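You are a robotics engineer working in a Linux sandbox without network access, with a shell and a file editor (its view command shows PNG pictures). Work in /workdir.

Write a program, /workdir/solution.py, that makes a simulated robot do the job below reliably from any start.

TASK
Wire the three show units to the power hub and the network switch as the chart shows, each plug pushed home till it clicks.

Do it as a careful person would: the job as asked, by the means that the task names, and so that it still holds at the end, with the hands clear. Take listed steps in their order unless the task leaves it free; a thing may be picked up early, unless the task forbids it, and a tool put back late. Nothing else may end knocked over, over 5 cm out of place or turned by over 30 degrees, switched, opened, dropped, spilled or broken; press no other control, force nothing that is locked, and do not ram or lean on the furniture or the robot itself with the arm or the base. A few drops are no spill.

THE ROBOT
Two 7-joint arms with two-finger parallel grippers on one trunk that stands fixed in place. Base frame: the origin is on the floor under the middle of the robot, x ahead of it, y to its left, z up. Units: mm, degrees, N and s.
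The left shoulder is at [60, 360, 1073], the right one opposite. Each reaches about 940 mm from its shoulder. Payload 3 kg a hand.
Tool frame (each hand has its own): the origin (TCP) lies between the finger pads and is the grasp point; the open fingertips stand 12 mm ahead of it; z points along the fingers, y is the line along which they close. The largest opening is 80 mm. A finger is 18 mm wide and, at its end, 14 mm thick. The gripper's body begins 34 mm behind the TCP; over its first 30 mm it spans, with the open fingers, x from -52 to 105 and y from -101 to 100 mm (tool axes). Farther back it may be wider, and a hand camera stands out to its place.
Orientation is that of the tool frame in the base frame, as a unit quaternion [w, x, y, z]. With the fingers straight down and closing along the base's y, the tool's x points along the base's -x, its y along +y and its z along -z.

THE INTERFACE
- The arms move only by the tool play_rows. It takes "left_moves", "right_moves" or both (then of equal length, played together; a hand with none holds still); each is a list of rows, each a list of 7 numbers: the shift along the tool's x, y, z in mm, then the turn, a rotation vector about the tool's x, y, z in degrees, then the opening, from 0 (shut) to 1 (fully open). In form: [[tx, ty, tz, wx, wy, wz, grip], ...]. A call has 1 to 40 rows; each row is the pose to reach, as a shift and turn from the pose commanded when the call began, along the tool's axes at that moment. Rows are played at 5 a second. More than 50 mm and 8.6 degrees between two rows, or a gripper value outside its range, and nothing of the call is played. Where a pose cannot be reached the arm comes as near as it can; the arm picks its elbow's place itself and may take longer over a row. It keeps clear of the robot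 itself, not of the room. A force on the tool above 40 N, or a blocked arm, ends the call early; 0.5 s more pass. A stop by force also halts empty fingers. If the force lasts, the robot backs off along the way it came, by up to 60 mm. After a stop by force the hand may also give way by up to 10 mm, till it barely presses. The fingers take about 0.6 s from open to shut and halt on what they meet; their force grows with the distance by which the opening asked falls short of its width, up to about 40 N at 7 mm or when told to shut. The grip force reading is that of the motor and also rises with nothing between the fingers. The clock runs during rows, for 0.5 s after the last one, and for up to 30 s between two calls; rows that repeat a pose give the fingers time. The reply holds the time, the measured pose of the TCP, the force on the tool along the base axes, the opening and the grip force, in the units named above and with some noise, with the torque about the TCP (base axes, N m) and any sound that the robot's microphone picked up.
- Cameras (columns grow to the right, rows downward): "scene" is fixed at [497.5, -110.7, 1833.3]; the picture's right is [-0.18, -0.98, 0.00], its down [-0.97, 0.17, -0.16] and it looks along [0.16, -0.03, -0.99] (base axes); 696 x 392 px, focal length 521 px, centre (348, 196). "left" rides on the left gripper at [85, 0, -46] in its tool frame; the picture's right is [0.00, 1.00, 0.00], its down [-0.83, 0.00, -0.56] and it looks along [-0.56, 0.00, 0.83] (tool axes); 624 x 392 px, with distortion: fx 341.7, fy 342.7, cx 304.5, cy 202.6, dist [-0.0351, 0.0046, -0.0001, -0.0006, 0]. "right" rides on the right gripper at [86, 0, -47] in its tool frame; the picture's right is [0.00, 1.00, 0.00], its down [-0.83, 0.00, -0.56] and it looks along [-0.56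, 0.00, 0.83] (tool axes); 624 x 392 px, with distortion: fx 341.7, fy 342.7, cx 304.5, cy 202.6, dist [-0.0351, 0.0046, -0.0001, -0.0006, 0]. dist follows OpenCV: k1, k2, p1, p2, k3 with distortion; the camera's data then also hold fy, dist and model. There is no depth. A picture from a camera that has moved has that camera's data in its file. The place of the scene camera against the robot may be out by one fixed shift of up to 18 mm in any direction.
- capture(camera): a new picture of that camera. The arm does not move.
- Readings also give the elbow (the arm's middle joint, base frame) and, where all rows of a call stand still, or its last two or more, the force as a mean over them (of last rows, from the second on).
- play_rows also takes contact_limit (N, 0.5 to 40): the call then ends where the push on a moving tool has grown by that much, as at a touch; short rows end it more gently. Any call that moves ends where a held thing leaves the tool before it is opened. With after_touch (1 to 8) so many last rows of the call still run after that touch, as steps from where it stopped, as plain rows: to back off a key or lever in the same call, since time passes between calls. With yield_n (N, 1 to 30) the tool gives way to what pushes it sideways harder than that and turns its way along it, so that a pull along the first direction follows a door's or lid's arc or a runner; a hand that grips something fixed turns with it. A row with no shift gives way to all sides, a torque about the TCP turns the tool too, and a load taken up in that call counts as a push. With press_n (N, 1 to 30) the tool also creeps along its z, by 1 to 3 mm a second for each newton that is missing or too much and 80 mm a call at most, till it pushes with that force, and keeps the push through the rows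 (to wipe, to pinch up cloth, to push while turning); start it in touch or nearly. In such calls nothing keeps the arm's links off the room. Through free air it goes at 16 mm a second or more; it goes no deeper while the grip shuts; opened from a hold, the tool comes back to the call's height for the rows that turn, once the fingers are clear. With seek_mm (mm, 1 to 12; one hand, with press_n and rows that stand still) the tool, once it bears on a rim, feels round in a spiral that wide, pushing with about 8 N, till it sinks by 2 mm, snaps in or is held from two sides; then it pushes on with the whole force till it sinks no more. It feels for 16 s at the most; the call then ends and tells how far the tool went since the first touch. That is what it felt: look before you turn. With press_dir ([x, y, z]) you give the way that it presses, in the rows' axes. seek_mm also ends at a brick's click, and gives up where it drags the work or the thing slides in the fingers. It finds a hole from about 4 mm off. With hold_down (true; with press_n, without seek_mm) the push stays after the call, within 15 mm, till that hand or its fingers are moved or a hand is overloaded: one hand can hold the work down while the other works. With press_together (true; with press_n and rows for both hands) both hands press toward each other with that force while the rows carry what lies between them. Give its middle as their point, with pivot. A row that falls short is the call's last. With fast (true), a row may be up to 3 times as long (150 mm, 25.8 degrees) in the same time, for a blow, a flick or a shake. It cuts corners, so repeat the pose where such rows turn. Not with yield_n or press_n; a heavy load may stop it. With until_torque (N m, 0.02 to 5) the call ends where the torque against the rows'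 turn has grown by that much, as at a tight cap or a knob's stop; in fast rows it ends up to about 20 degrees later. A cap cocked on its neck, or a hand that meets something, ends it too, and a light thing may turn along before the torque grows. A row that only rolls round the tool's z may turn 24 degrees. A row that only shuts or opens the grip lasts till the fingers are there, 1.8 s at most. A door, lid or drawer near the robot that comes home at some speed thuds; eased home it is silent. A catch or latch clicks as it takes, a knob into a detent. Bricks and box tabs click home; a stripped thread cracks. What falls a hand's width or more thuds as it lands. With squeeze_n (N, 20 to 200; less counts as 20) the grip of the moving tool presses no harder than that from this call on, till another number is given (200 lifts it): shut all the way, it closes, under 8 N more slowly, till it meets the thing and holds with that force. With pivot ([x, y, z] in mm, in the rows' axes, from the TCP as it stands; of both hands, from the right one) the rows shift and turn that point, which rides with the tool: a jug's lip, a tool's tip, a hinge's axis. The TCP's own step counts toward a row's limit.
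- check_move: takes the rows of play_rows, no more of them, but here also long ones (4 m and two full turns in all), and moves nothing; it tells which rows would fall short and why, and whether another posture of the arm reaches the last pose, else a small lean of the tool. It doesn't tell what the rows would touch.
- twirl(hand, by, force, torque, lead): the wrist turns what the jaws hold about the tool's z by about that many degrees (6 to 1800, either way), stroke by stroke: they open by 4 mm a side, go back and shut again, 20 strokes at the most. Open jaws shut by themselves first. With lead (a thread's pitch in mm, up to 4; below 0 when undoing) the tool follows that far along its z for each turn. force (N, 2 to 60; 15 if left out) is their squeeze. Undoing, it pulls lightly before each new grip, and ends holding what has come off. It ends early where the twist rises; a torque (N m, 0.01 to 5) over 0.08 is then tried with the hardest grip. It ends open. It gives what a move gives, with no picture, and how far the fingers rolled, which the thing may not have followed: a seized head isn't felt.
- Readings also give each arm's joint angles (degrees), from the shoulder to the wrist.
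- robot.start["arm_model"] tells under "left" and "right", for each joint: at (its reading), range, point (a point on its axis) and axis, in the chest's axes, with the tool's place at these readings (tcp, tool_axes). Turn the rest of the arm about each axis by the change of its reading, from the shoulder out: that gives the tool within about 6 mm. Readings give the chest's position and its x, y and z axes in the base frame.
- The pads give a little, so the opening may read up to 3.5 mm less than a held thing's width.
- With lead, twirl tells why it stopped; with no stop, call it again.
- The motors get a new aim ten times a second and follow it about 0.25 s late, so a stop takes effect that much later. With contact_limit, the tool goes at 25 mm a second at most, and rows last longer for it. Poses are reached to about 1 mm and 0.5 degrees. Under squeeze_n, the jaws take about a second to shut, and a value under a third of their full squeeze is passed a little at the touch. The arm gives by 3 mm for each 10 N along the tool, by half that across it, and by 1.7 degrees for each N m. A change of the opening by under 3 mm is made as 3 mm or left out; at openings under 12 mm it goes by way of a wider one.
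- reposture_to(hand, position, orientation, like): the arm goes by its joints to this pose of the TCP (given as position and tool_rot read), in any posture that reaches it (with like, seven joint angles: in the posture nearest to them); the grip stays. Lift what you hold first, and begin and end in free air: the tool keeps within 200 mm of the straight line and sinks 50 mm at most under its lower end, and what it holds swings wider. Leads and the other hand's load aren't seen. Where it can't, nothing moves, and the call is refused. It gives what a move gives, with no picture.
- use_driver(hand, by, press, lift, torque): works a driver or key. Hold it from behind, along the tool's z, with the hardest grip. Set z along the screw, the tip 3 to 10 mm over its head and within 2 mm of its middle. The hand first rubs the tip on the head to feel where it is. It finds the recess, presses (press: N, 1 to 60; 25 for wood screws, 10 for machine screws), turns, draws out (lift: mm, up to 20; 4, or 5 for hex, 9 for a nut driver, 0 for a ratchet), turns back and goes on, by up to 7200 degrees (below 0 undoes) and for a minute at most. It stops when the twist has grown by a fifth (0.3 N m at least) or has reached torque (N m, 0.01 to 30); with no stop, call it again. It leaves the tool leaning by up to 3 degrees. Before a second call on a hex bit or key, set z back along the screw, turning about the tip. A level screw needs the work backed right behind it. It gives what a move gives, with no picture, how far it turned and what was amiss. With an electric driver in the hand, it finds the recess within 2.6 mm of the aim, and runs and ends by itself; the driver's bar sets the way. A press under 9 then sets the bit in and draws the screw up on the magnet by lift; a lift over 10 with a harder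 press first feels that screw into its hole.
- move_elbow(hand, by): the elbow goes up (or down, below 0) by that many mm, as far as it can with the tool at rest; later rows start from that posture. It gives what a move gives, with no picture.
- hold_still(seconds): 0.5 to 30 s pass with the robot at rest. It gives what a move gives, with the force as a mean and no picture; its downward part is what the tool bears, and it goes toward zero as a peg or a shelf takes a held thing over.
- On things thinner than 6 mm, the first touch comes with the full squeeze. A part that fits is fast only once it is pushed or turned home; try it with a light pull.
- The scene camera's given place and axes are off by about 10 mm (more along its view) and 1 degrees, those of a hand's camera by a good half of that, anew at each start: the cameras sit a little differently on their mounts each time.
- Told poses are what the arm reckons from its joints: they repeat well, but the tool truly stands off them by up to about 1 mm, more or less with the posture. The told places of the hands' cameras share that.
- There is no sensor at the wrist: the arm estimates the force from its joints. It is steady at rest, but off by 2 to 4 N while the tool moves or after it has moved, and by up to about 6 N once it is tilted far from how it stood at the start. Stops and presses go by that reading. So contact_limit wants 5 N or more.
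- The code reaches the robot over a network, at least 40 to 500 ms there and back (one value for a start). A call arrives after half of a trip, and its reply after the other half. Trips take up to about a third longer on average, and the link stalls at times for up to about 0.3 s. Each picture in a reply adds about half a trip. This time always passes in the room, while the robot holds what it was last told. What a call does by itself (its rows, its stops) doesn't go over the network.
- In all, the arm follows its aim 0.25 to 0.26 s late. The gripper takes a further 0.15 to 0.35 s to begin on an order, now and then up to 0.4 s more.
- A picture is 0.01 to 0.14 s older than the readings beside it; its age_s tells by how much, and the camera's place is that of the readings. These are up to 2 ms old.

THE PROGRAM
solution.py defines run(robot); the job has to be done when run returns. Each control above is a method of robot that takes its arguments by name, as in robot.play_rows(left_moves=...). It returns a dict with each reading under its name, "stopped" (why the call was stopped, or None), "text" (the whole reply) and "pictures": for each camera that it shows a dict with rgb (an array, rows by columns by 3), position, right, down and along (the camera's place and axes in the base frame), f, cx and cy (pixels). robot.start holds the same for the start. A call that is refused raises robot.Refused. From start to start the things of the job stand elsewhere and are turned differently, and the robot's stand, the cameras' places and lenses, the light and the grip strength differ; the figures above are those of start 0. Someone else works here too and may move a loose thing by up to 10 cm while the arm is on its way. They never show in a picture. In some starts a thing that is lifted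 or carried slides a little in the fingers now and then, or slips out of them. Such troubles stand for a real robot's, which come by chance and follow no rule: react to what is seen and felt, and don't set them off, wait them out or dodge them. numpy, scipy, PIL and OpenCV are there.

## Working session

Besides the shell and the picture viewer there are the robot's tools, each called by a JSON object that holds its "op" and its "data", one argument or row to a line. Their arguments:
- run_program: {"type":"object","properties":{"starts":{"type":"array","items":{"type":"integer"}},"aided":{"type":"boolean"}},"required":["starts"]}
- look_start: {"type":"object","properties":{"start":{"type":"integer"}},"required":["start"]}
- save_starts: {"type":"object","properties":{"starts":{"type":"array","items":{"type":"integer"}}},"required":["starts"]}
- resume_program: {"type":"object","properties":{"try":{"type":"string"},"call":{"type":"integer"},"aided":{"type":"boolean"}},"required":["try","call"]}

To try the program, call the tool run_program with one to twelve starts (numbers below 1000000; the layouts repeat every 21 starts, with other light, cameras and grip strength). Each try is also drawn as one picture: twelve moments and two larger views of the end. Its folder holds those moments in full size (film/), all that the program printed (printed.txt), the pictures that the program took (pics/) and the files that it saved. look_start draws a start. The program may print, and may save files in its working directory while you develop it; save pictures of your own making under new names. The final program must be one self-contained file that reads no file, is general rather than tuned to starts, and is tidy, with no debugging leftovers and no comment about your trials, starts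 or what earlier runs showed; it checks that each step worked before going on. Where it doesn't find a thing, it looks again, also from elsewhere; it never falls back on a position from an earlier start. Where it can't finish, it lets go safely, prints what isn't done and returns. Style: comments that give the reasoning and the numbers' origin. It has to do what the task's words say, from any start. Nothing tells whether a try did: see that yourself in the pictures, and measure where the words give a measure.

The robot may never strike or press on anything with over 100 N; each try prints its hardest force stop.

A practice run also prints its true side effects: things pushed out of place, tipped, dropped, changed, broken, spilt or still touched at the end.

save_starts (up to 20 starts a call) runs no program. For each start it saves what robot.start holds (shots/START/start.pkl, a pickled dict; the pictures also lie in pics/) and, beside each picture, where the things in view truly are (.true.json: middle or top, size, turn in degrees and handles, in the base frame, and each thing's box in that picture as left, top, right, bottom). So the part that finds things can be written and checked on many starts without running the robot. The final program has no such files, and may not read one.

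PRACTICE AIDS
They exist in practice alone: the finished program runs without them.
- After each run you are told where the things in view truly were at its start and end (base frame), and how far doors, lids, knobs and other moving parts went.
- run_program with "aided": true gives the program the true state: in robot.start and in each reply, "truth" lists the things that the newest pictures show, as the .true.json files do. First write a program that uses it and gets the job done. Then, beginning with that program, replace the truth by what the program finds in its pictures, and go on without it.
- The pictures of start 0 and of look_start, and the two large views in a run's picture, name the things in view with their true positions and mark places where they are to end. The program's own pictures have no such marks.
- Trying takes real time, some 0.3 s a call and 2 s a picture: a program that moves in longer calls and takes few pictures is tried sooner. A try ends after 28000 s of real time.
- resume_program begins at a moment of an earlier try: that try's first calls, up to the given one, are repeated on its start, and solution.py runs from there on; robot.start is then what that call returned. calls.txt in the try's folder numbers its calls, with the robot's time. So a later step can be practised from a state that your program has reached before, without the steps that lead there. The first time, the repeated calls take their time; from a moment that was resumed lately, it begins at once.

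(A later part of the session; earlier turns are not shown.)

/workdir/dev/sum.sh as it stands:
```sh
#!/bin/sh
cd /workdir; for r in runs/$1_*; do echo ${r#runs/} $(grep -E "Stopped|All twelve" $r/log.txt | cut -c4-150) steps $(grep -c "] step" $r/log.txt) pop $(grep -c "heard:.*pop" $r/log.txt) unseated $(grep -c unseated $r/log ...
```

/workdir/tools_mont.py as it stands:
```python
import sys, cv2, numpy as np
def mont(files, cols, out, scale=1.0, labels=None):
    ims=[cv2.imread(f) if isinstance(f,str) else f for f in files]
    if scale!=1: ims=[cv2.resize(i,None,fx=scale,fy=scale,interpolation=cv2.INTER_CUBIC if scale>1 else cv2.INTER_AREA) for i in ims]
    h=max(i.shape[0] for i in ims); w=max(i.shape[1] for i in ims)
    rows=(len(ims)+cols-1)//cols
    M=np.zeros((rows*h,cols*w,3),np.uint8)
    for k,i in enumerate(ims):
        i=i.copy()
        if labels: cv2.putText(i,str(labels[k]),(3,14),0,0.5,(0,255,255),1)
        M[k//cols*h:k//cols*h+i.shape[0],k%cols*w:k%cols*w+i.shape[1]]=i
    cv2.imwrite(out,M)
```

{"op": "run_program", "data": {
  "starts": [273,275,277,279,282,291,293,297,301,304,318,322]
}}

```text
start 273: the program ran to its end; ended at 1096 s after 515 calls; force stops 0; side effects: none; picture: runs/051_start273/film.png
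truly, at the start (base frame, mm): red power lead middle [715.0, 140.0, 744.0]; red power plug middle [664.0, 310.0, 745.0], turned 12.0 degrees; red power plug middle [756.0, -32.0, 745.0], turned -173.0 degrees; blue network lead middle [642.0, -355.0, 744.0]; blue network plug middle [688.0, -528.0, 746.0], turned -168.0 degrees; blue network plug middle [582.0, -186.0, 747.0], turned 23.0 degrees; white power lead middle [713.0, 102.0, 744.0]; white power plug middle [652.0, -73.0, 746.0], turned 162.0 degrees; white power plug middle [764.0, 281.0, 745.0], turned -10.0 degrees; yellow network lead middle [731.0, -223.0, 744.0]; yellow network plug middle [662.0, 24.0, 746.0], turned 17.0 degrees; yellow network plug middle [767.0, -475.0, 746.0], turned -178.0 degrees; black power lead middle [626.0, -93.0, 742.0]; black power plug middle [634.0, 201.0, 745.0], turned -2.0 degrees; black power plug middle [609.0, -386.0, 745.0], turned 179.0 degrees; green network lead middle [736.0, -307.0, 743.0]
truly, at the end (base frame, mm): red power lead middle [696.0, 124.0, 757.0]; red power plug middle [788.0, 190.0, 774.0], turned -90.0 degrees; red power plug middle [788.0, 64.0, 774.0], turned -90.0 degrees; blue network lead middle [701.0, -344.0, 762.0]; blue network plug middle [790.0, -264.0, 775.0], turned -90.0 degrees; white power lead middle [725.0, 52.0, 761.0]; white power plug middle [788.0, -76.0, 774.0], turned -91.0 degrees; white power plug middle [788.0, 150.0, 774.0], turned 90.0 degrees; yellow network lead middle [695.0, -166.0, 755.0]; yellow network plug middle [790.0, 16.0, 775.0], turned -90.0 degrees; yellow network plug middle [790.0, -350.0, 775.0], turned -90.0 degrees; black power lead middle [687.0, 7.0, 756.0]; black power plug middle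 [788.0, 230.0, 774.0], turned -90.0 degrees; black power plug middle [788.0, -216.0, 774.0], turned -90.0 degrees; green network lead middle [704.0, -256.0, 757.0]; green network plug middle [790.0, -124.0, 775.0], turned -90.0 degrees

start 275: the program ran to its end; ended at 1025 s after 450 calls; force stops 0; side effects: none; picture: runs/051_start275/film.png
truly, at the start (base frame, mm): red power lead middle [745.0, 241.0, 743.0]; red power plug middle [731.0, 418.0, 745.0], turned 5.0 degrees; red power plug middle [759.0, 64.0, 745.0], turned -175.0 degrees; blue network lead middle [719.0, -237.0, 745.0]; blue network plug middle [694.0, -414.0, 746.0], turned -180.0 degrees; blue network plug middle [784.0, -72.0, 747.0], turned -28.0 degrees; white power lead middle [683.0, 218.0, 743.0]; white power plug middle [672.0, 33.0, 745.0], turned 178.0 degrees; white power plug middle [687.0, 404.0, 745.0], turned 0.0 degrees; yellow network lead middle [630.0, -37.0, 744.0]; yellow network plug middle [665.0, 218.0, 746.0], turned -6.0 degrees; yellow network plug middle [587.0, -291.0, 747.0], turned 172.0 degrees; black power lead middle [594.0, -64.0, 742.0]; black power plug middle [553.0, 229.0, 745.0], turned 8.0 degrees; black power plug middle [638.0, -355.0, 745.0], turned -177.0 degrees; green network lead middle [743.0, -172.0, 743.0]
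truly, at the end (base frame, mm): red power lead middle [705.0, 201.0, 759.0]; red power plug middle [788.0, 290.0, 774.0], turned -89.0 degrees; red power plug middle [788.0, 164.0, 774.0], turned -89.0 degrees; blue network lead middle [702.0, -243.0, 758.0]; blue network plug middle [789.0, -330.0, 775.0], turned -91.0 degrees; blue network plug middle [789.0, -164.0, 775.0], turned -90.0 degrees; white power lead middle [709.0, 145.0, 758.0]; white power plug middle [788.0, 24.0, 773.0], turned -91.0 degrees; white power plug middle [788.0, 250.0, 774.0], turned -90.0 degrees; yellow network lead middle [694.0, -68.0, 757.0]; yellow network plug middle [790.0, 116.0, 775.0], turned -90.0 degrees; yellow network plug middle [789.0, -250.0, 775.0], turned -90.0 degrees; black power lead middle [688.0, 107.0, 754.0]; black power plug middle [788.0, 330.0, 774.0], turned -90.0 degrees; black power plug middle [788.0, -116.0, 774.0], turned -90.0 degrees; green network lead middle [704.0, -156.0, 759.0]

start 277: the program ran to its end; ended at 1109 s after 568 calls; force stops 0; side effects: none; picture: runs/051_start277/film.png
truly, at the start (base frame, mm): red power lead middle [693.0, 144.0, 744.0]; red power plug middle [627.0, 310.0, 746.0], turned 22.0 degrees; red power plug middle [753.0, -23.0, 745.0], turned -159.0 degrees; blue network lead middle [682.0, -369.0, 743.0]; blue network plug middle [666.0, -548.0, 746.0], turned 176.0 degrees; blue network plug middle [697.0, -191.0, 746.0], turned -5.0 degrees; white power lead middle [624.0, 142.0, 744.0]; white power plug middle [576.0, -37.0, 746.0], turned 166.0 degrees; white power plug middle [668.0, 323.0, 745.0], turned -10.0 degrees; yellow network lead middle [616.0, -75.0, 743.0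]; yellow network plug middle [576.0, 180.0, 746.0], turned 8.0 degrees; yellow network plug middle [654.0, -329.0, 746.0], turned -171.0 degrees; black power lead middle [654.0, -149.0, 744.0]; black power plug middle [593.0, 140.0, 745.0], turned 22.0 degrees; black power plug middle [686.0, -443.0, 746.0], turned -176.0 degrees; green network lead middle [758.0, -332.0, 743.0]
truly, at the end (base frame, mm): red power lead middle [697.0, 132.0, 757.0]; red power plug middle [788.0, 190.0, 774.0], turned -90.0 degrees; red power plug middle [788.0, 64.0, 774.0], turned -89.0 degrees; blue network lead middle [701.0, -344.0, 760.0]; blue network plug middle [790.0, -430.0, 775.0], turned -90.0 degrees; blue network plug middle [790.0, -264.0, 775.0], turned -90.0 degrees; white power lead middle [707.0, 39.0, 760.0]; white power plug middle [788.0, -76.0, 774.0], turned -90.0 degrees; white power plug middle [788.0, 150.0, 774.0], turned -89.0 degrees; yellow network lead middle [697.0, -159.0, 759.0]; yellow network plug middle [790.0, 16.0, 775.0], turned -90.0 degrees; yellow network plug middle [789.0, -350.0, 775.0], turned -91.0 degrees; black power lead middle [698.0, -8.0, 757.0]; black power plug middle [788.0, 230.0, 774.0], turned 91.0 degrees; black power plug middle [788.0, -216.0, 774.0], turned 89.0 degrees; green network lead middle [704.0, -255.0, 757.0]

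start 279: the program ran to its end; ended at 1040 s after 496 calls; force stops 1, the hardest at 40 N; side effects: none; picture: runs/051_start279/film.png
truly, at the start (base frame, mm): red power lead middle [741.0, 295.0, 743.0]; red power plug middle [726.0, 472.0, 745.0], turned 5.0 degrees; red power plug middle [756.0, 118.0, 745.0], turned -175.0 degrees; blue network lead middle [616.0, -182.0, 744.0]; blue network plug middle [663.0, -355.0, 746.0], turned -166.0 degrees; blue network plug middle [579.0, -7.0, 747.0], turned 7.0 degrees; white power lead middle [662.0, 252.0, 743.0]; white power plug middle [655.0, 67.0, 745.0], turned 173.0 degrees; white power plug middle [646.0, 437.0, 745.0], turned 8.0 degrees; yellow network lead middle [734.0, -4.0, 745.0]; yellow network plug middle [696.0, 251.0, 747.0], turned 98.0 degrees; yellow network plug middle [775.0, -259.0, 747.0], turned 118.0 degrees; black power lead middle [599.0, 51.0, 742.0]; black power plug middle [591.0, 346.0, 745.0], turned 4.0 degrees; black power plug middle [571.0, -240.0, 745.0], turned 171.0 degrees; green network lead middle [760.0, -203.0, 744.0]
truly, at the end (base frame, mm): red power lead middle [697.0, 282.0, 757.0]; red power plug middle [788.0, 340.0, 774.0], turned -90.0 degrees; red power plug middle [788.0, 214.0, 774.0], turned -90.0 degrees; blue network lead middle [701.0, -193.0, 762.0]; blue network plug middle [790.0, -280.0, 775.0], turned -90.0 degrees; blue network plug middle [790.0, -114.0, 775.0], turned -90.0 degrees; white power lead middle [707.0, 190.0, 762.0]; white power plug middle [788.0, 74.0, 774.0], turned -90.0 degrees; white power plug middle [788.0, 300.0, 774.0], turned -90.0 degrees; yellow network lead middle [698.0, -18.0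, 756.0]; yellow network plug middle [789.0, 166.0, 775.0], turned -90.0 degrees; yellow network plug middle [790.0, -200.0, 775.0], turned -90.0 degrees; black power lead middle [687.0, 158.0, 755.0]; black power plug middle [788.0, 380.0, 774.0], turned -90.0 degrees; black power plug middle [788.0, -66.0, 774.0], turned -90.0 degrees; green network lead middle [705.0, -106.0, 756.0]

start 282: the program ran to its end; ended at 2145 s after 1247 calls; force stops 0; side effects: wr green lead a on the floor; wr green lead b on the floor; picture: runs/051_start282/film.png
truly, at the start (base frame, mm): red power lead middle [763.0, 249.0, 743.0]; red power plug middle [767.0, 427.0, 745.0], turned -1.0 degrees; red power plug middle [758.0, 71.0, 745.0], turned 179.0 degrees; blue network lead middle [739.0, -229.0, 770.0]; blue network plug middle [661.0, -385.0, 747.0], turned 159.0 degrees; blue network plug middle [837.0, -88.0, 810.0], turned -39.0 degrees; white power lead middle [642.0, 177.0, 743.0]; white power plug middle [648.0, -7.0, 745.0], turned -167.0 degrees; white power plug middle [667.0, 361.0, 745.0], turned -11.0 degrees; yellow network lead middle [704.0, 43.0, 743.0]; yellow network plug middle [746.0, 297.0, 746.0], turned -9.0 degrees; yellow network plug middle [662.0, -211.0, 746.0], turned 170.0 degrees; black power lead middle [634.0, -107.0, 743.0]; black power plug middle [607.0, 184.0, 745.0], turned 23.0 degrees; black power plug middle [631.0, -402.0, 745.0], turned -177.0 degrees; green network lead middle [620.0, -125.0, 745.0]
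truly, at the end (base frame, mm): red power lead middle [697.0, 230.0, 759.0]; red power plug middle [788.0, 290.0, 774.0], turned -90.0 degrees; red power plug middle [788.0, 164.0, 774.0], turned -90.0 degrees; blue network lead middle [701.0, -244.0, 761.0]; blue network plug middle [789.0, -330.0, 775.0], turned -90.0 degrees; blue network plug middle [790.0, -164.0, 775.0], turned -90.0 degrees; white power lead middle [707.0, 142.0, 759.0]; white power plug middle [787.0, 24.0, 774.0], turned -92.0 degrees; white power plug middle [787.0, 249.0, 774.0], turned -88.0 degrees; yellow network lead middle [669.0, -151.0, 744.0]; yellow network plug middle [665.0, 105.0, 747.0], turned 176.0 degrees; yellow network plug middle [699.0, -402.0, 747.0], turned 19.0 degrees; black power lead middle [698.0, 89.0, 756.0]; black power plug middle [786.0, 329.0, 774.0], turned -88.0 degrees; black power plug middle [786.0, -116.0, 774.0], turned 90.0 degrees; green network lead middle [480.0, -355.0, 3.0]

start 291: the program ran to its end; ended at 968 s after 519 calls; force stops 1, the hardest at 40 N; side effects: none; picture: runs/051_start291/film.png
truly, at the start (base frame, mm): red power lead middle [758.0, 185.0, 743.0]; red power plug middle [758.0, 363.0, 745.0], turned 0.0 degrees; red power plug middle [758.0, 8.0, 745.0], turned -180.0 degrees; blue network lead middle [617.0, -268.0, 746.0]; blue network plug middle [579.0, -439.0, 747.0], turned 111.0 degrees; blue network plug middle [712.0, -120.0, 747.0], turned 46.0 degrees; white power lead middle [693.0, 144.0, 743.0]; white power plug middle [707.0, -41.0, 745.0], turned -176.0 degrees; white power plug middle [679.0, 330.0, 745.0], turned 4.0 degrees; yellow network lead middle [641.0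, -159.0, 743.0]; yellow network plug middle [667.0, 96.0, 746.0], turned -5.0 degrees; yellow network plug middle [637.0, -416.0, 746.0], turned -176.0 degrees; black power lead middle [610.0, -15.0, 742.0]; black power plug middle [638.0, 279.0, 745.0], turned -6.0 degrees; black power plug middle [581.0, -309.0, 745.0], turned 173.0 degrees; green network lead middle [742.0, -338.0, 743.0]
truly, at the end (base frame, mm): red power lead middle [705.0, 100.0, 759.0]; red power plug middle [788.0, 190.0, 774.0], turned -90.0 degrees; red power plug middle [788.0, 64.0, 774.0], turned -90.0 degrees; blue network lead middle [702.0, -344.0, 757.0]; blue network plug middle [790.0, -430.0, 775.0], turned -90.0 degrees; blue network plug middle [790.0, -264.0, 775.0], turned -90.0 degrees; white power lead middle [709.0, 44.0, 758.0]; white power plug middle [788.0, -76.0, 774.0], turned -91.0 degrees; white power plug middle [788.0, 150.0, 774.0], turned -90.0 degrees; yellow network lead middle [694.0, -168.0, 757.0]; yellow network plug middle [790.0, 16.0, 775.0], turned -90.0 degrees; yellow network plug middle [790.0, -350.0, 775.0], turned -90.0 degrees; black power lead middle [689.0, 6.0, 753.0]; black power plug middle [788.0, 230.0, 774.0], turned -90.0 degrees; black power plug middle [788.0, -216.0, 774.0], turned -91.0 degrees; green network lead middle [704.0, -256.0, 760.0]

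start 293: the program ran to its end; ended at 1035 s after 519 calls; force stops 0; side effects: none; picture: runs/051_start293/film.png
truly, at the start (base frame, mm): red power lead middle [753.0, 133.0, 743.0]; red power plug middle [765.0, 310.0, 745.0], turned -1.0 degrees; red power plug middle [735.0, -44.0, 745.0], turned 175.0 degrees; blue network lead middle [602.0, -211.0, 743.0]; blue network plug middle [623.0, -389.0, 746.0], turned -173.0 degrees; blue network plug middle [581.0, -32.0, 746.0], turned 7.0 degrees; white power lead middle [725.0, 186.0, 743.0]; white power plug middle [690.0, 3.0, 745.0], turned 168.0 degrees; white power plug middle [748.0, 370.0, 745.0], turned -6.0 degrees; yellow network lead middle [662.0, -198.0, 743.0]; yellow network plug middle [664.0, 59.0, 746.0], turned -1.0 degrees; yellow network plug middle [660.0, -456.0, 746.0], turned 179.0 degrees; black power lead middle [706.0, -17.0, 742.0]; black power plug middle [656.0, 274.0, 745.0], turned 10.0 degrees; black power plug middle [756.0, -309.0, 745.0], turned -170.0 degrees; green network lead middle [728.0, -336.0, 743.0]
truly, at the end (base frame, mm): red power lead middle [704.0, 102.0, 760.0]; red power plug middle [788.0, 190.0, 774.0], turned -90.0 degrees; red power plug middle [788.0, 64.0, 774.0], turned -90.0 degrees; blue network lead middle [701.0, -344.0, 762.0]; blue network plug middle [790.0, -430.0, 775.0], turned -90.0 degrees; blue network plug middle [790.0, -264.0, 775.0], turned -90.0 degrees; white power lead middle [710.0, 45.0, 757.0]; white power plug middle [788.0, -76.0, 774.0], turned -91.0 degrees; white power plug middle [788.0, 150.0, 774.0], turned -90.0 degrees; yellow network lead middle [694.0, -166.0, 756.0]; yellow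 network plug middle [790.0, 16.0, 775.0], turned -90.0 degrees; yellow network plug middle [790.0, -350.0, 775.0], turned -90.0 degrees; black power lead middle [689.0, 9.0, 753.0]; black power plug middle [788.0, 230.0, 774.0], turned -90.0 degrees; black power plug middle [788.0, -216.0, 774.0], turned -90.0 degrees; green network lead middle [703.0, -255.0, 757.0]

start 297: the program ran to its end; ended at 888 s after 477 calls; force stops 0; side effects: none; picture: runs/051_start297/film.png
truly, at the start (base frame, mm): red power lead middle [755.0, 310.0, 743.0]; red power plug middle [751.0, 488.0, 745.0], turned 1.0 degrees; red power plug middle [759.0, 133.0, 745.0], turned -179.0 degrees; blue network lead middle [625.0, -146.0, 744.0]; blue network plug middle [655.0, -323.0, 746.0], turned -174.0 degrees; blue network plug middle [588.0, 29.0, 746.0], turned 11.0 degrees; white power lead middle [689.0, 274.0, 743.0]; white power plug middle [673.0, 89.0, 745.0], turned 175.0 degrees; white power plug middle [705.0, 459.0, 745.0], turned -5.0 degrees; yellow network lead middle [659.0, 57.0, 743.0]; yellow network plug middle [648.0, 314.0, 746.0], turned 3.0 degrees; yellow network plug middle [671.0, -200.0, 746.0], turned -177.0 degrees; black power lead middle [616.0, 87.0, 742.0]; black power plug middle [617.0, 382.0, 745.0], turned -1.0 degrees; black power plug middle [608.0, -208.0, 745.0], turned 178.0 degrees; green network lead middle [732.0, -141.0, 743.0]
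truly, at the end (base frame, mm): red power lead middle [697.0, 282.0, 756.0]; red power plug middle [788.0, 340.0, 774.0], turned -90.0 degrees; red power plug middle [788.0, 214.0, 774.0], turned -90.0 degrees; blue network lead middle [701.0, -194.0, 762.0]; blue network plug middle [790.0, -280.0, 775.0], turned -90.0 degrees; blue network plug middle [790.0, -114.0, 775.0], turned -90.0 degrees; white power lead middle [708.0, 189.0, 759.0]; white power plug middle [788.0, 74.0, 774.0], turned -90.0 degrees; white power plug middle [788.0, 300.0, 774.0], turned -90.0 degrees; yellow network lead middle [695.0, -16.0, 755.0]; yellow network plug middle [790.0, 166.0, 775.0], turned -90.0 degrees; yellow network plug middle [790.0, -200.0, 775.0], turned -90.0 degrees; black power lead middle [689.0, 158.0, 755.0]; black power plug middle [788.0, 380.0, 774.0], turned -90.0 degrees; black power plug middle [788.0, -66.0, 774.0], turned -90.0 degrees; green network lead middle [704.0, -106.0, 757.0]

start 301: the program ran to its end; ended at 918 s after 468 calls; force stops 0; side effects: none; picture: runs/051_start301/film.png
truly, at the start (base frame, mm): red power lead middle [758.0, 311.0, 743.0]; red power plug middle [760.0, 489.0, 745.0], turned 0.0 degrees; red power plug middle [757.0, 133.0, 745.0], turned 180.0 degrees; blue network lead middle [681.0, -180.0, 743.0]; blue network plug middle [682.0, -359.0, 746.0], turned -180.0 degrees; blue network plug middle [681.0, 0.0, 746.0], turned 0.0 degrees; white power lead middle [676.0, 281.0, 743.0]; white power plug middle [690.0, 96.0, 745.0], turned -176.0 degrees; white power plug middle [662.0, 466.0, 745.0], turned 4.0 degrees; yellow network lead middle [658.0, -3.0, 743.0]; yellow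 network plug middle [653.0, 254.0, 746.0], turned 5.0 degrees; yellow network plug middle [647.0, -260.0, 746.0], turned 177.0 degrees; black power lead middle [625.0, 153.0, 742.0]; black power plug middle [623.0, 449.0, 745.0], turned 1.0 degrees; black power plug middle [628.0, -143.0, 745.0], turned -179.0 degrees; green network lead middle [790.0, -253.0, 745.0]
truly, at the end (base frame, mm): red power lead middle [697.0, 282.0, 756.0]; red power plug middle [788.0, 340.0, 774.0], turned -90.0 degrees; red power plug middle [788.0, 214.0, 774.0], turned -90.0 degrees; blue network lead middle [702.0, -194.0, 759.0]; blue network plug middle [790.0, -280.0, 775.0], turned -90.0 degrees; blue network plug middle [790.0, -114.0, 775.0], turned -90.0 degrees; white power lead middle [707.0, 190.0, 759.0]; white power plug middle [788.0, 74.0, 774.0], turned -90.0 degrees; white power plug middle [788.0, 300.0, 774.0], turned -90.0 degrees; yellow network lead middle [695.0, -16.0, 757.0]; yellow network plug middle [790.0, 166.0, 775.0], turned -90.0 degrees; yellow network plug middle [789.0, -200.0, 775.0], turned -90.0 degrees; black power lead middle [687.0, 157.0, 755.0]; black power plug middle [788.0, 380.0, 774.0], turned -90.0 degrees; black power plug middle [788.0, -66.0, 773.0], turned -91.0 degrees; green network lead middle [704.0, -106.0, 757.0]

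start 304: the program ran to its end; ended at 919 s after 473 calls; force stops 0; side effects: none; picture: runs/051_start304/film.png
truly, at the start (base frame, mm): red power lead middle [748.0, 203.0, 743.0]; red power plug middle [740.0, 380.0, 745.0], turned 2.0 degrees; red power plug middle [755.0, 25.0, 745.0], turned -178.0 degrees; blue network lead middle [600.0, -157.0, 743.0]; blue network plug middle [621.0, -335.0, 746.0], turned -173.0 degrees; blue network plug middle [580.0, 21.0, 750.0], turned 7.0 degrees; white power lead middle [706.0, 198.0, 743.0]; white power plug middle [712.0, 12.0, 745.0], turned -178.0 degrees; white power plug middle [700.0, 384.0, 745.0], turned 2.0 degrees; yellow network lead middle [661.0, -9.0, 743.0]; yellow network plug middle [664.0, 249.0, 746.0], turned -1.0 degrees; yellow network plug middle [658.0, -266.0, 746.0], turned 179.0 degrees; black power lead middle [568.0, -47.0, 742.0]; black power plug middle [616.0, 245.0, 745.0], turned -6.0 degrees; black power plug middle [553.0, -339.0, 745.0], turned -172.0 degrees; green network lead middle [725.0, -265.0, 743.0]
truly, at the end (base frame, mm): red power lead middle [705.0, 151.0, 759.0]; red power plug middle [788.0, 240.0, 774.0], turned -90.0 degrees; red power plug middle [788.0, 114.0, 774.0], turned -90.0 degrees; blue network lead middle [701.0, -293.0, 763.0]; blue network plug middle [790.0, -380.0, 775.0], turned -90.0 degrees; blue network plug middle [789.0, -214.0, 775.0], turned -90.0 degrees; white power lead middle [710.0, 95.0, 757.0]; white power plug middle [788.0, -26.0, 774.0], turned -90.0 degrees; white power plug middle [788.0, 200.0, 774.0], turned -90.0 degrees; yellow network lead middle [694.0, -117.0, 756.0]; yellow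 network plug middle [789.0, 66.0, 775.0], turned -89.0 degrees; yellow network plug middle [790.0, -300.0, 775.0], turned -90.0 degrees; black power lead middle [689.0, 56.0, 753.0]; black power plug middle [788.0, 280.0, 774.0], turned -90.0 degrees; black power plug middle [788.0, -166.0, 774.0], turned -90.0 degrees; green network lead middle [704.0, -206.0, 757.0]

start 318: the program ran to its end; ended at 848 s after 447 calls; force stops 1, the hardest at 40 N; side effects: none; picture: runs/051_start318/film.png
truly, at the start (base frame, mm): red power lead middle [755.0, 310.0, 743.0]; red power plug middle [751.0, 488.0, 745.0], turned 1.0 degrees; red power plug middle [759.0, 133.0, 745.0], turned -179.0 degrees; blue network lead middle [625.0, -146.0, 744.0]; blue network plug middle [655.0, -323.0, 746.0], turned -174.0 degrees; blue network plug middle [588.0, 29.0, 746.0], turned 11.0 degrees; white power lead middle [689.0, 274.0, 743.0]; white power plug middle [673.0, 89.0, 745.0], turned 175.0 degrees; white power plug middle [705.0, 459.0, 745.0], turned -5.0 degrees; yellow network lead middle [659.0, 57.0, 743.0]; yellow network plug middle [648.0, 314.0, 746.0], turned 3.0 degrees; yellow network plug middle [671.0, -200.0, 746.0], turned -177.0 degrees; black power lead middle [616.0, 87.0, 742.0]; black power plug middle [617.0, 382.0, 745.0], turned -1.0 degrees; black power plug middle [608.0, -208.0, 745.0], turned 178.0 degrees; green network lead middle [732.0, -141.0, 743.0]
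truly, at the end (base frame, mm): red power lead middle [697.0, 282.0, 757.0]; red power plug middle [788.0, 340.0, 774.0], turned -90.0 degrees; red power plug middle [788.0, 214.0, 774.0], turned -90.0 degrees; blue network lead middle [701.0, -194.0, 763.0]; blue network plug middle [790.0, -280.0, 775.0], turned -90.0 degrees; blue network plug middle [790.0, -114.0, 775.0], turned -90.0 degrees; white power lead middle [708.0, 189.0, 760.0]; white power plug middle [788.0, 74.0, 774.0], turned -90.0 degrees; white power plug middle [788.0, 300.0, 774.0], turned -90.0 degrees; yellow network lead middle [695.0, -16.0, 756.0]; yellow network plug middle [790.0, 166.0, 775.0], turned -90.0 degrees; yellow network plug middle [790.0, -200.0, 775.0], turned -90.0 degrees; black power lead middle [688.0, 156.0, 756.0]; black power plug middle [788.0, 380.0, 774.0], turned -90.0 degrees; black power plug middle [788.0, -66.0, 774.0], turned -90.0 degrees; green network lead middle [704.0, -106.0, 758.0]

start 322: the program ran to its end; ended at 944 s after 471 calls; force stops 0; side effects: none; picture: runs/051_start322/film.png
truly, at the start (base frame, mm): red power lead middle [758.0, 311.0, 743.0]; red power plug middle [760.0, 489.0, 745.0], turned 0.0 degrees; red power plug middle [757.0, 133.0, 745.0], turned 180.0 degrees; blue network lead middle [681.0, -180.0, 743.0]; blue network plug middle [682.0, -359.0, 746.0], turned -180.0 degrees; blue network plug middle [681.0, 0.0, 746.0], turned 0.0 degrees; white power lead middle [676.0, 281.0, 743.0]; white power plug middle [690.0, 96.0, 745.0], turned -176.0 degrees; white power plug middle [662.0, 466.0, 745.0], turned 4.0 degrees; yellow network lead middle [658.0, -3.0, 743.0]; yellow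 network plug middle [653.0, 254.0, 746.0], turned 5.0 degrees; yellow network plug middle [647.0, -260.0, 746.0], turned 177.0 degrees; black power lead middle [625.0, 153.0, 742.0]; black power plug middle [623.0, 449.0, 745.0], turned 1.0 degrees; black power plug middle [628.0, -143.0, 745.0], turned -179.0 degrees; green network lead middle [790.0, -253.0, 745.0]
truly, at the end (base frame, mm): red power lead middle [697.0, 283.0, 757.0]; red power plug middle [788.0, 340.0, 774.0], turned -90.0 degrees; red power plug middle [788.0, 214.0, 774.0], turned -89.0 degrees; blue network lead middle [702.0, -194.0, 759.0]; blue network plug middle [790.0, -280.0, 775.0], turned -90.0 degrees; blue network plug middle [790.0, -114.0, 775.0], turned -90.0 degrees; white power lead middle [707.0, 190.0, 760.0]; white power plug middle [788.0, 74.0, 774.0], turned -90.0 degrees; white power plug middle [788.0, 300.0, 774.0], turned -90.0 degrees; yellow network lead middle [695.0, -17.0, 756.0]; yellow network plug middle [790.0, 166.0, 775.0], turned -90.0 degrees; yellow network plug middle [790.0, -200.0, 775.0], turned -90.0 degrees; black power lead middle [689.0, 158.0, 756.0]; black power plug middle [788.0, 380.0, 774.0], turned -90.0 degrees; black power plug middle [788.0, -66.0, 774.0], turned -90.0 degrees; green network lead middle [704.0, -106.0, 757.0]
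```

```bash
cd /workdir && cp -r src src_051 && dev/sum.sh 051; python3 dev/steps.py 051_start282 | cut -c1-260
```

```text
051_start273 [508 t=1084] All twelve plugs clicked and were seen home. steps 16 pop 0 unseated 0 thud 0 lost 0
051_start275 [443 t=1013] All twelve plugs clicked and were seen home. steps 14 pop 0 unseated 0 thud 0 lost 0
051_start277 [561 t=1098] All twelve plugs clicked and were seen home. steps 18 pop 0 unseated 0 thud 0 lost 0
051_start279 [489 t=1029] All twelve plugs clicked and were seen home. steps 16 pop 0 unseated 0 thud 0 lost 0
051_start282 [1240 t=2137] Stopped: too many steps failed. Not plugged in: server network, node network, switch 1, switch 2 steps 40 pop 1 unseated 1 thud 7 lost 0
051_start291 [512 t=958] All twelve plugs clicked and were seen home. steps 17 pop 0 unseated 0 thud 1 lost 0
051_start293 [512 t=1024] All twelve plugs clicked and were seen home. steps 17 pop 0 unseated 0 thud 0 lost 0
051_start297 [470 t=879] All twelve plugs clicked and were seen home. steps 15 pop 0 unseated 0 thud 0 lost 0
051_start301 [461 t=908] All twelve plugs clicked and were seen home. steps 14 pop 0 unseated 0 thud 0 lost 0
051_start304 [466 t=910] All twelve plugs clicked and were seen home. steps 15 pop 0 unseated 0 thud 0 lost 0
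051_start318 [440 t=838] All twelve plugs clicked and were seen home. steps 14 pop 0 unseated 0 thud 0 lost 0
051_start322 [464 t=934] All twelve plugs clicked and were seen home. steps 14 pop 0 unseated 0 thud 0 lost 0
== 051_start282
  49 R yellow[661 -211 744] h-99 m0.66 -> switch 1 ASIDE | z746.2 t-0.4 r0 m0.62 | p10 r-4 w14.0 q3.3 D c0.5 gap13.2 lay_down
  79 R green[685 -328 744] h-66 m0.82 -> switch 2 ASIDE | z750.5 t0.8 r-5 m0.81 | p11 r0 w14.0 q4.1 D c0.0 gap13.2 lay_down
 109 R blue[659 -387 744] h-111 m0.81 -> switch 3 DRAG | z746.2 t-0.4 r1 m0.83 | p10 r0 w14.0 q4.7 D c0.2 gap13.2 draw_out SNAP
 140 R blue[636 -105 744] h65 m0.84 -> miner network | z746.3 t-2.7 r2 m0.81 | p1 r8 w14.0 q3.0 D c0.8 gap13.2 SNAP
 170 L white[586 43 744] h119 m0.04 -> hub 19 V | None
 189 L white[613 -4 744] h-58 m0.88 -> node power DRAG | z745.7 t-0.8 r0 m0.80 | p9 r-8 w10.2 q2.9 D c0.6 gap8.7 draw_out SNAP
 221 L yellow[734 238 744] h71 m0.55 -> server network ASIDE | z744.8 t-1.4 r0 m0.66 | p3 r-14 w14.0 q0.7 D c2.3 gap12.9 lay_down
 251 L white[656 264 744] h67 m0.82 -> hub 19 V | z745.9 t-0.6 r0 m0.56 | p9 r-0 w10.2 q5.0 D c0.0 gap9.0 SNAP
 281 R black[533 85 744] h128 m0.07 -> hub 5 V | None
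 300 R black[637 -351 744] h-86 m0.74 -> miner power DRAG | z745.3 t0.7 r0 m0.71 | p11 r-0 w10.2 q3.5 D c0.0 gap9.0 draw_out thud SNAP
 334 L red[764 425 744] h88 m0.82 -> hub 12 V ASIDE | z744.0 t0.5 r0 m0.87 | p10 r-0 w10.2 q3.6 D c0.0 gap9.0 lay_down
 364 R black[563 -334 744] h-106 m0.62 -> hub 5 V | z745.8 t1.4 r0 m0.71 | p11 r-0 w10.2 q3.9 move c10.0 gap9.0 lay_down
 395 L black[581 195 744] h45 m0.78 -> hub 5 V | z744.4 t0.9 r0 m0.80 | p11 r-0 w10.2 q4.0 D c0.0 gap9.0 SNAP
 425 L yellow[651 304 744] h104 m0.21 -> server network DRAG | z745.3 t1.3 r-90 m0.66 | p11 r-0 w11.5 q4.8 move c10.6 gap12.3 draw_out lay_down
 459 L red[754 73 744] h-76 m0.80 -> server power cinf | z743.9 t0.3 r0 m0.85 | p15 r-0 w0.0 q0.0 rake c0.2 rake
 489 L red[697 67 744] h-93 m0.36 -> server power | z743.4 t1.4 r0 m0.25 | p-7 r8 w10.2 q1.2 move c15.0 gap9.8 lay_down
 519 R yellow[722 -18 744] h8 m0.38 -> switch 1 | z746.8 t2.1 r-166 m0.75 | p12 r0 w14.0 q5.0 move c10.3 gap13.4 turn_over thud
 549 R yellow[728 -21 744] h-26 m0.57 -> switch 1 | z747.0 t4.1 r-168 m0.79 | p14 r-0 w14.0 q4.6 move c10.0 gap13.4 turn_over touch:turn_over POP:turn_over
[584 t=1093] unseated miner power
 596 L red[661 66 744] h-93 m0.82 -> server power ASIDE | z744.3 t-1.9 r0 m0.85 | p8 r-0 w10.2 q4.4 D c0.0 gap9.0 lay_down
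 626 R black[696 -47 744] h-7 m0.62 -> miner power | z746.4 t-2.8 r0 m0.74 | p7 r0 w10.2 q5.0 D c0.0 gap9.0 SNAP
 656 L red[676 381 744] h88 m0.85 -> hub 12 V | z743.7 t0.2 r0 m0.87 | p10 r-0 w10.2 q3.4 D c0.1 gap9.0 SNAP
 686 L red[629 19 744] h-110 m0.85 -> server power | z743.8 t0.3 r0 m0.85 | p10 r0 w10.2 q3.5 D c0.0 gap9.0 SNAP
 716 R yellow[656 -57 744] h-42 m0.57 -> switch 1 | z747.1 t3.0 r-166 m0.78 | p3 r4 w14.0 q3.5 move c12.2 gap13.2 turn_over thud
 745 R yellow[687 -54 744] h-37 m0.66 -> switch 1 | z749.3 t3.6 r-175 m0.80 | p14 r-0 w14.0 q5.0 move c10.0 gap13.4 turn_over
 774 R yellow[684 -77 744] h-51 m0.54 -> switch 1 | z747.0 t3.1 r-167 m0.70 | p13 r8 w14.0 q2.2 move c13.3 gap13.2 turn_over
 803 R yellow[707 -89 744] h-57 m0.33 -> switch 1 | z746.6 t3.6 r179 m0.53 | p4 r0 w14.0 q2.0 move c11.4 gap13.2 turn_over
 832 L yellow[748 -94 744] h-54 m0.62 -> switch 1 | z746.0 t5.1 r177 m0.79 | p15 r11 w14.0 q0.4 move c12.2 gap12.9 turn_over
 861 R yellow[685 -134 744] h-85 m0.53 -> switch 1 | z747.2 t-0.7 r-179 m0.76 | p9 r-0 w14.0 q5.0 move c10.0 gap13.2 turn_over
 890 R yellow[675 -162 744] h-90 m0.54 -> switch 1 | z747.1 t4.0 r179 m0.74 | p14 r-0 w14.0 q4.8 move c10.0 gap13.2 turn_over thud
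 919 R yellow[655 -183 744] h-94 m0.61 -> switch 1 | z747.6 t4.3 r-180 m0.69 | p14 r-0 w14.0 q3.7 move c10.4 gap13.2 turn_over thud
 948 R yellow[686 -210 744] h-87 m0.55 -> switch 1 | z748.1 t-6.7 r-179 m0.76 | p3 r-0 w14.0 q3.4 move c10.0 gap13.2 turn_over thud
 977 R yellow[649 -232 744] h-90 m0.59 -> switch 1 | z746.6 t3.9 r-179 m0.61 | p16 r-0 w4.4 q3.4 move c12.5 gap3.6 turn_over
1010 R yellow[587 -235 744] h-110 m0.55 -> switch 1 | z747.4 t4.6 r-179 m0.62 | p15 r-0 w14.0 q5.0 move c11.6 gap13.2 turn_over
1039 R yellow[692 -243 744] h-72 m0.50 -> switch 1 | z747.5 t-1.3 r-167 m0.77 | p9 r-0 w14.0 q5.0 move c10.3 gap13.4 turn_over
1068 R yellow[645 -265 744] h-87 m0.62 -> switch 1 | z746.9 t3.8 r179 m0.70 | p4 r8 w14.0 q3.1 move c12.0 gap13.2 turn_over
1099 R yellow[662 -287 744] h-84 m0.50 -> switch 1 | z746.9 t1.5 r-154 m0.77 | p2 r8 w14.0 q3.3 move c11.6 gap13.2 turn_over
1130 R yellow[672 -308 744] h-75 m0.49 -> switch 1 | z747.6 t3.4 r-169 m0.68 | p13 r8 w14.0 q3.2 move c13.1 gap13.2 turn_over
1159 R yellow[665 -309 744] h-83 m0.54 -> switch 1 | z746.9 t3.1 r-168 m0.80 | p3 r4 w14.0 q3.8 move c12.2 gap13.2 turn_over
1189 R yellow[681 -398 744] h-73 m0.55 -> switch 1 | z747.2 t3.5 r-176 m0.79 | p13 r0 w14.0 q5.0 move c10.0 gap13.2 turn_over thud
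1221 R yellow[731 -392 744] h-57 m0.53 -> switch 1 | z746.7 t0.3 r-168 m0.79 | p4 r8 w14.0 q3.1 move c11.0 gap13.2 turn_over
[1240 t=2137] Stopped: too many steps failed. Not plugged in: server network, node network, switch 1, switch 2
[1247 t=2145] END real 2711 cpu 241
```

View /workdir/runs/051_start282/film.png

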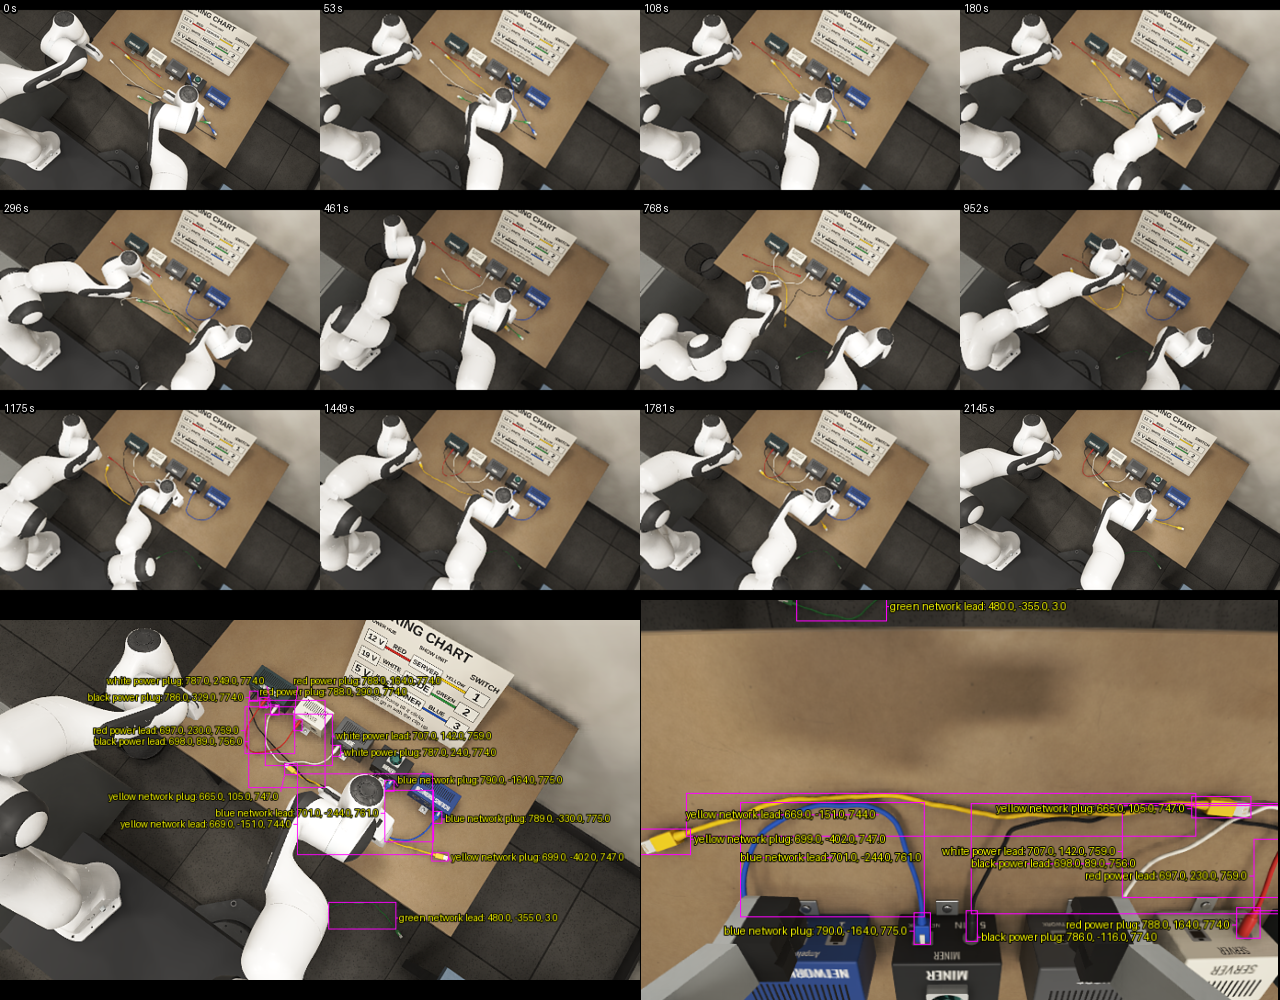

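```bash
cd /workdir/dev && timeout 400 python3 plans.py 051_start282:0-340; cat plans.py
```

```text
"""plans.py RUN : the plan view of each survey of a run (first four sights of each)."""
from replay import *
from tools_mont import mont
ims=[];lab=[]
for a in sys.argv[1:]:
    run,*rng=a.split(':'); lo,hi=map(int,rng[0].split('-')) if rng else (0,1e9)
    views,rows,_=load(P,run); row=rows['left']; G=[]; prev=None
    for v in views:
        if v.who in('<listcomp>','picture_table'):
            if prev is None or v.n-prev>2: G.append([])
            G[-1].append(v); prev=v.n
    for O in G:
        if not lo<=O[0].n<=hi: continue
        O=O[:4]; k=1.5
        xs=np.arange(30,-310,-k); ys=np.arange(550,-550,-k); cells=P.grid(xs,ys,[3]).reshape(len(xs),len(ys),3); pts=row.world(cells)
        best=np.argmin([np.where(v.shows(pts),np.linalg.norm(pts-v.origin,axis=-1),1e5) for v in O],axis=0)
        ims.append(np.choose(best[...,None],[v.sample(v.rgb,pts) for v in O])[...,::-1].copy()); lab.append(f'{run[4:]} {O[0].n}')
mont(ims,2,'/workdir/v/a.png',1,lab)
```

View /workdir/v/a.png

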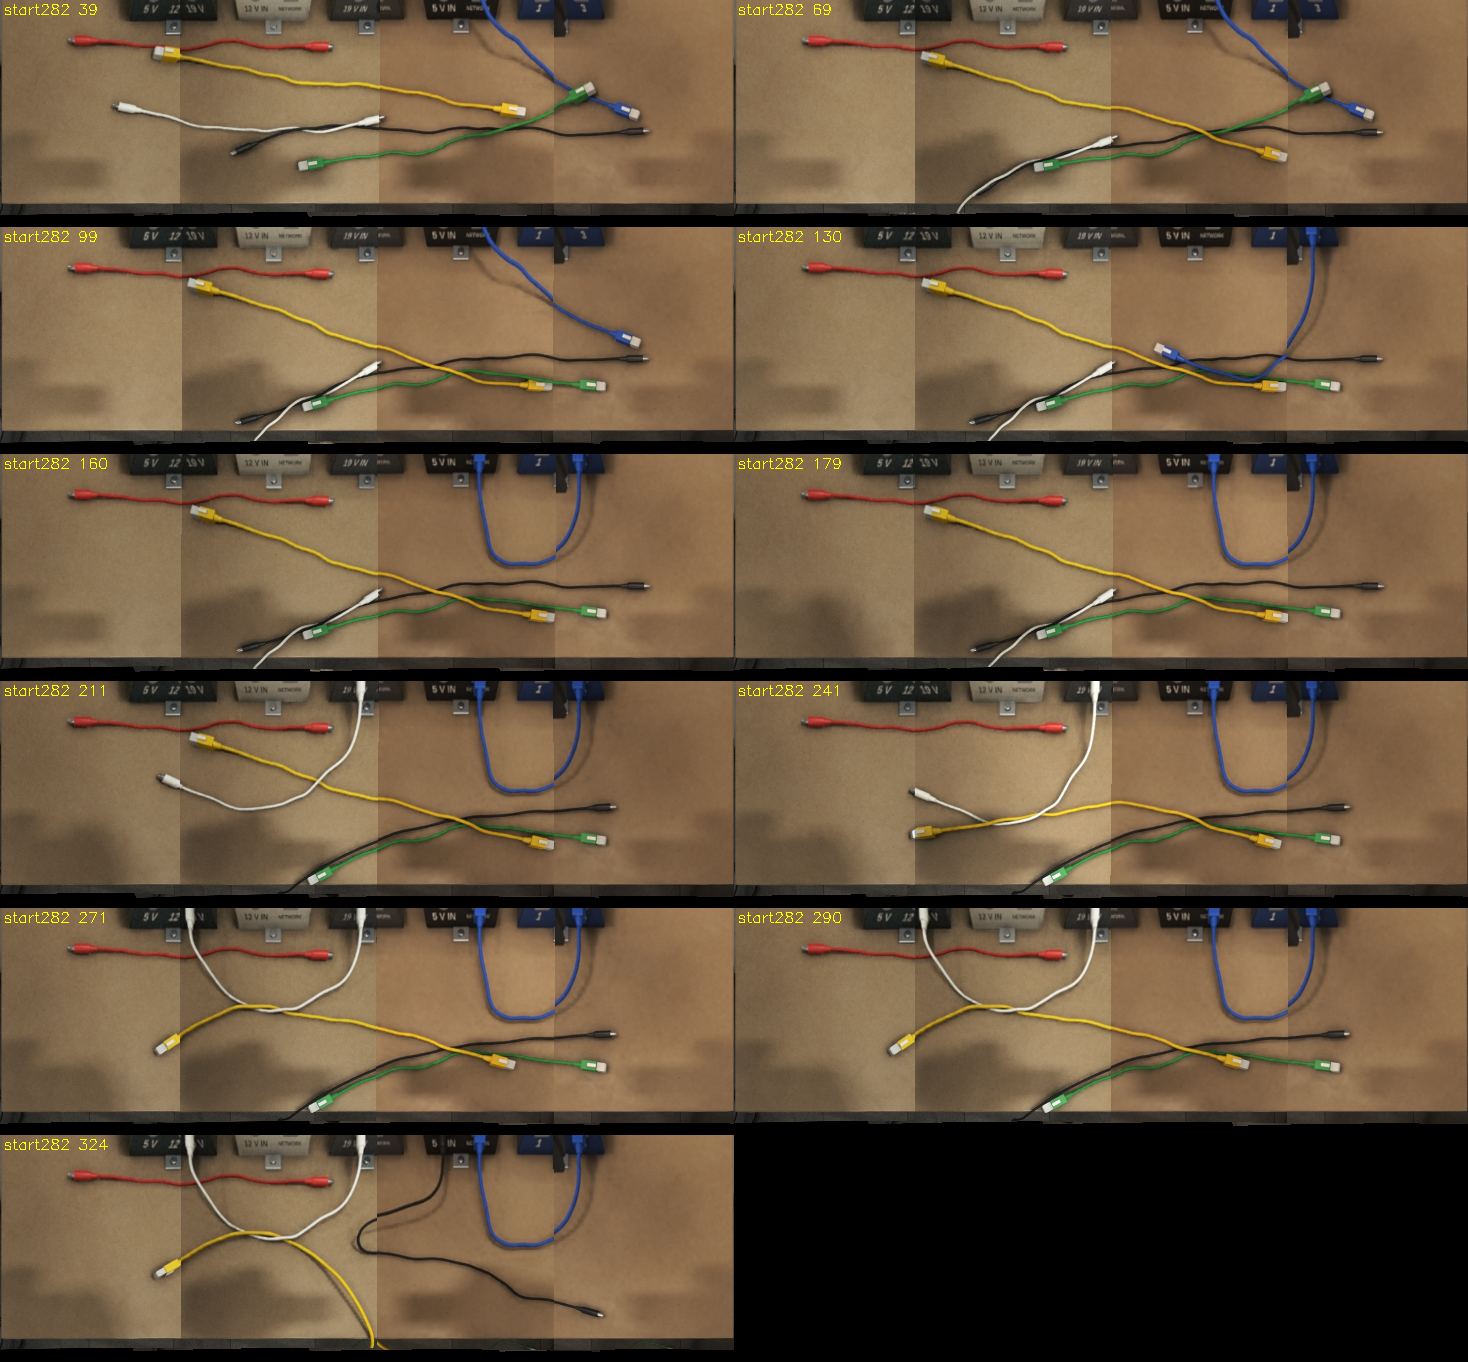

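```bash
cd /workdir/dev && cat why.py; timeout 450 python3 why.py 051_start282:189 051_start282:221 051_start282:300 2>&1 | cut -c1-230
```

```text
"""why.py RUN:n ... : the candidates at a step and their lateness."""
from replay import *
for a in sys.argv[1:]:
    run,n=a.split(':'); job,_=job_at(run,int(n))
    steps=[job.next_for(l) for l,p in job.loose.items() if p]; row=job.rows['left']
    print('==',run,n)
    for s in steps:
        print(s.plug.lead, s.socket, row.local(s.plug.centre).round()[:2], None if s.far is None else row.local(s.far).round()[:2], 'drag' if s.drag else '', 'cost %.1f late %.1f'%(s.cost, job.lateness(s,steps)), 'on', job.lying_on(s.plug.lead), 'way', [(c,e[1],round(job.step_for(*e).cost,1)) for c,e in job.in_the_way(s.plug.lead)])
    print('  ->', job.choose())
== 051_start282 189
yellow server network [-64. 239.] [-213. -255.]  cost 2.4 late 29.0 on set() way [(np.float64(8.0), 'server power', inf)]
green node network [-235.   74.] [-207. -337.]  cost 0.2 late 24.9 on {'yellow'} way []
red hub 12 V [-33. 426.] [-43.  74.] drag cost 0.0 late 11.1 on set() way [(np.float64(8.0), 'server network', np.float64(2.4))]
white hub 19 V [-211.   42.] [-185.   -4.]  cost 4.1 late 7.9 on {'black', 'green'} way [(np.float64(2.5), 'server network', np.float64(2.4))]
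black hub 5 V [-259.  173.] [-169. -402.]  cost 1.6 late 50.7 on {'white', 'yellow'} way [(np.float64(8.0), 'hub 12 V', np.float64(0.0))]
  -> left white[587.6 41.8 744.8] h117 t0.0 r0 m0.09 -> hub 19 V c4.1
== 051_start282 221
yellow server network [-64. 239.] [-212. -255.]  cost 2.4 late 37.0 on {'white'} way [(np.float64(8.0), 'server power', inf)]
green node network [-259.   67.] [-208. -336.]  cost 0.2 late 24.4 on {'yellow'} way []
red hub 12 V [-33. 427.] [-42.  73.] drag cost 0.0 late 13.6 on set() way [(np.float64(8.0), 'server network', np.float64(2.4)), (np.float64(2.5), 'hub 19 V', np.float64(0.0))]
white hub 19 V [-122.  293.] [ 0. 24.]  cost 0.0 late -5.4 on set() way [(np.float64(2.5), 'server network', np.float64(2.4))]
black hub 5 V [-254.   72.] [-161. -352.]  cost 10.2 late 14.0 on {'yellow'} way [(np.float64(8.0), 'hub 12 V', np.float64(0.0)), (np.float64(10.5), 'hub 19 V', np.float64(0.0))]
  -> left yellow[734.5 238.6 744.8] h71 t0.0 r0 m0.55 -> server network ASIDE c2.4
== 051_start282 300
yellow server network [-174.  297.] [-200. -197.]  cost 1.9 late 22.8 on {'white'} way [(np.float64(8.0), 'server power', inf)]
green node network [-260.   66.] [-207. -336.]  cost 0.2 late 24.9 on {'yellow'} way []
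red server power [-42.  73.] [-34. 426.]  cost inf late 3.2 on {'white'} way []
black hub 5 V [-265.   87.] [-161. -351.]  cost 10.2 late -10.8 on {'yellow'} way [(np.float64(8.0), 'hub 12 V', np.float64(0.0))]
  -> right black[533.0 86.2 744.8] h128 t0.0 r0 m0.08 -> hub 5 V c10.2
```

```bash
cd /workdir/dev && timeout 300 python3 plans.py 051_start282:400-900
```

```text
(no output)
```

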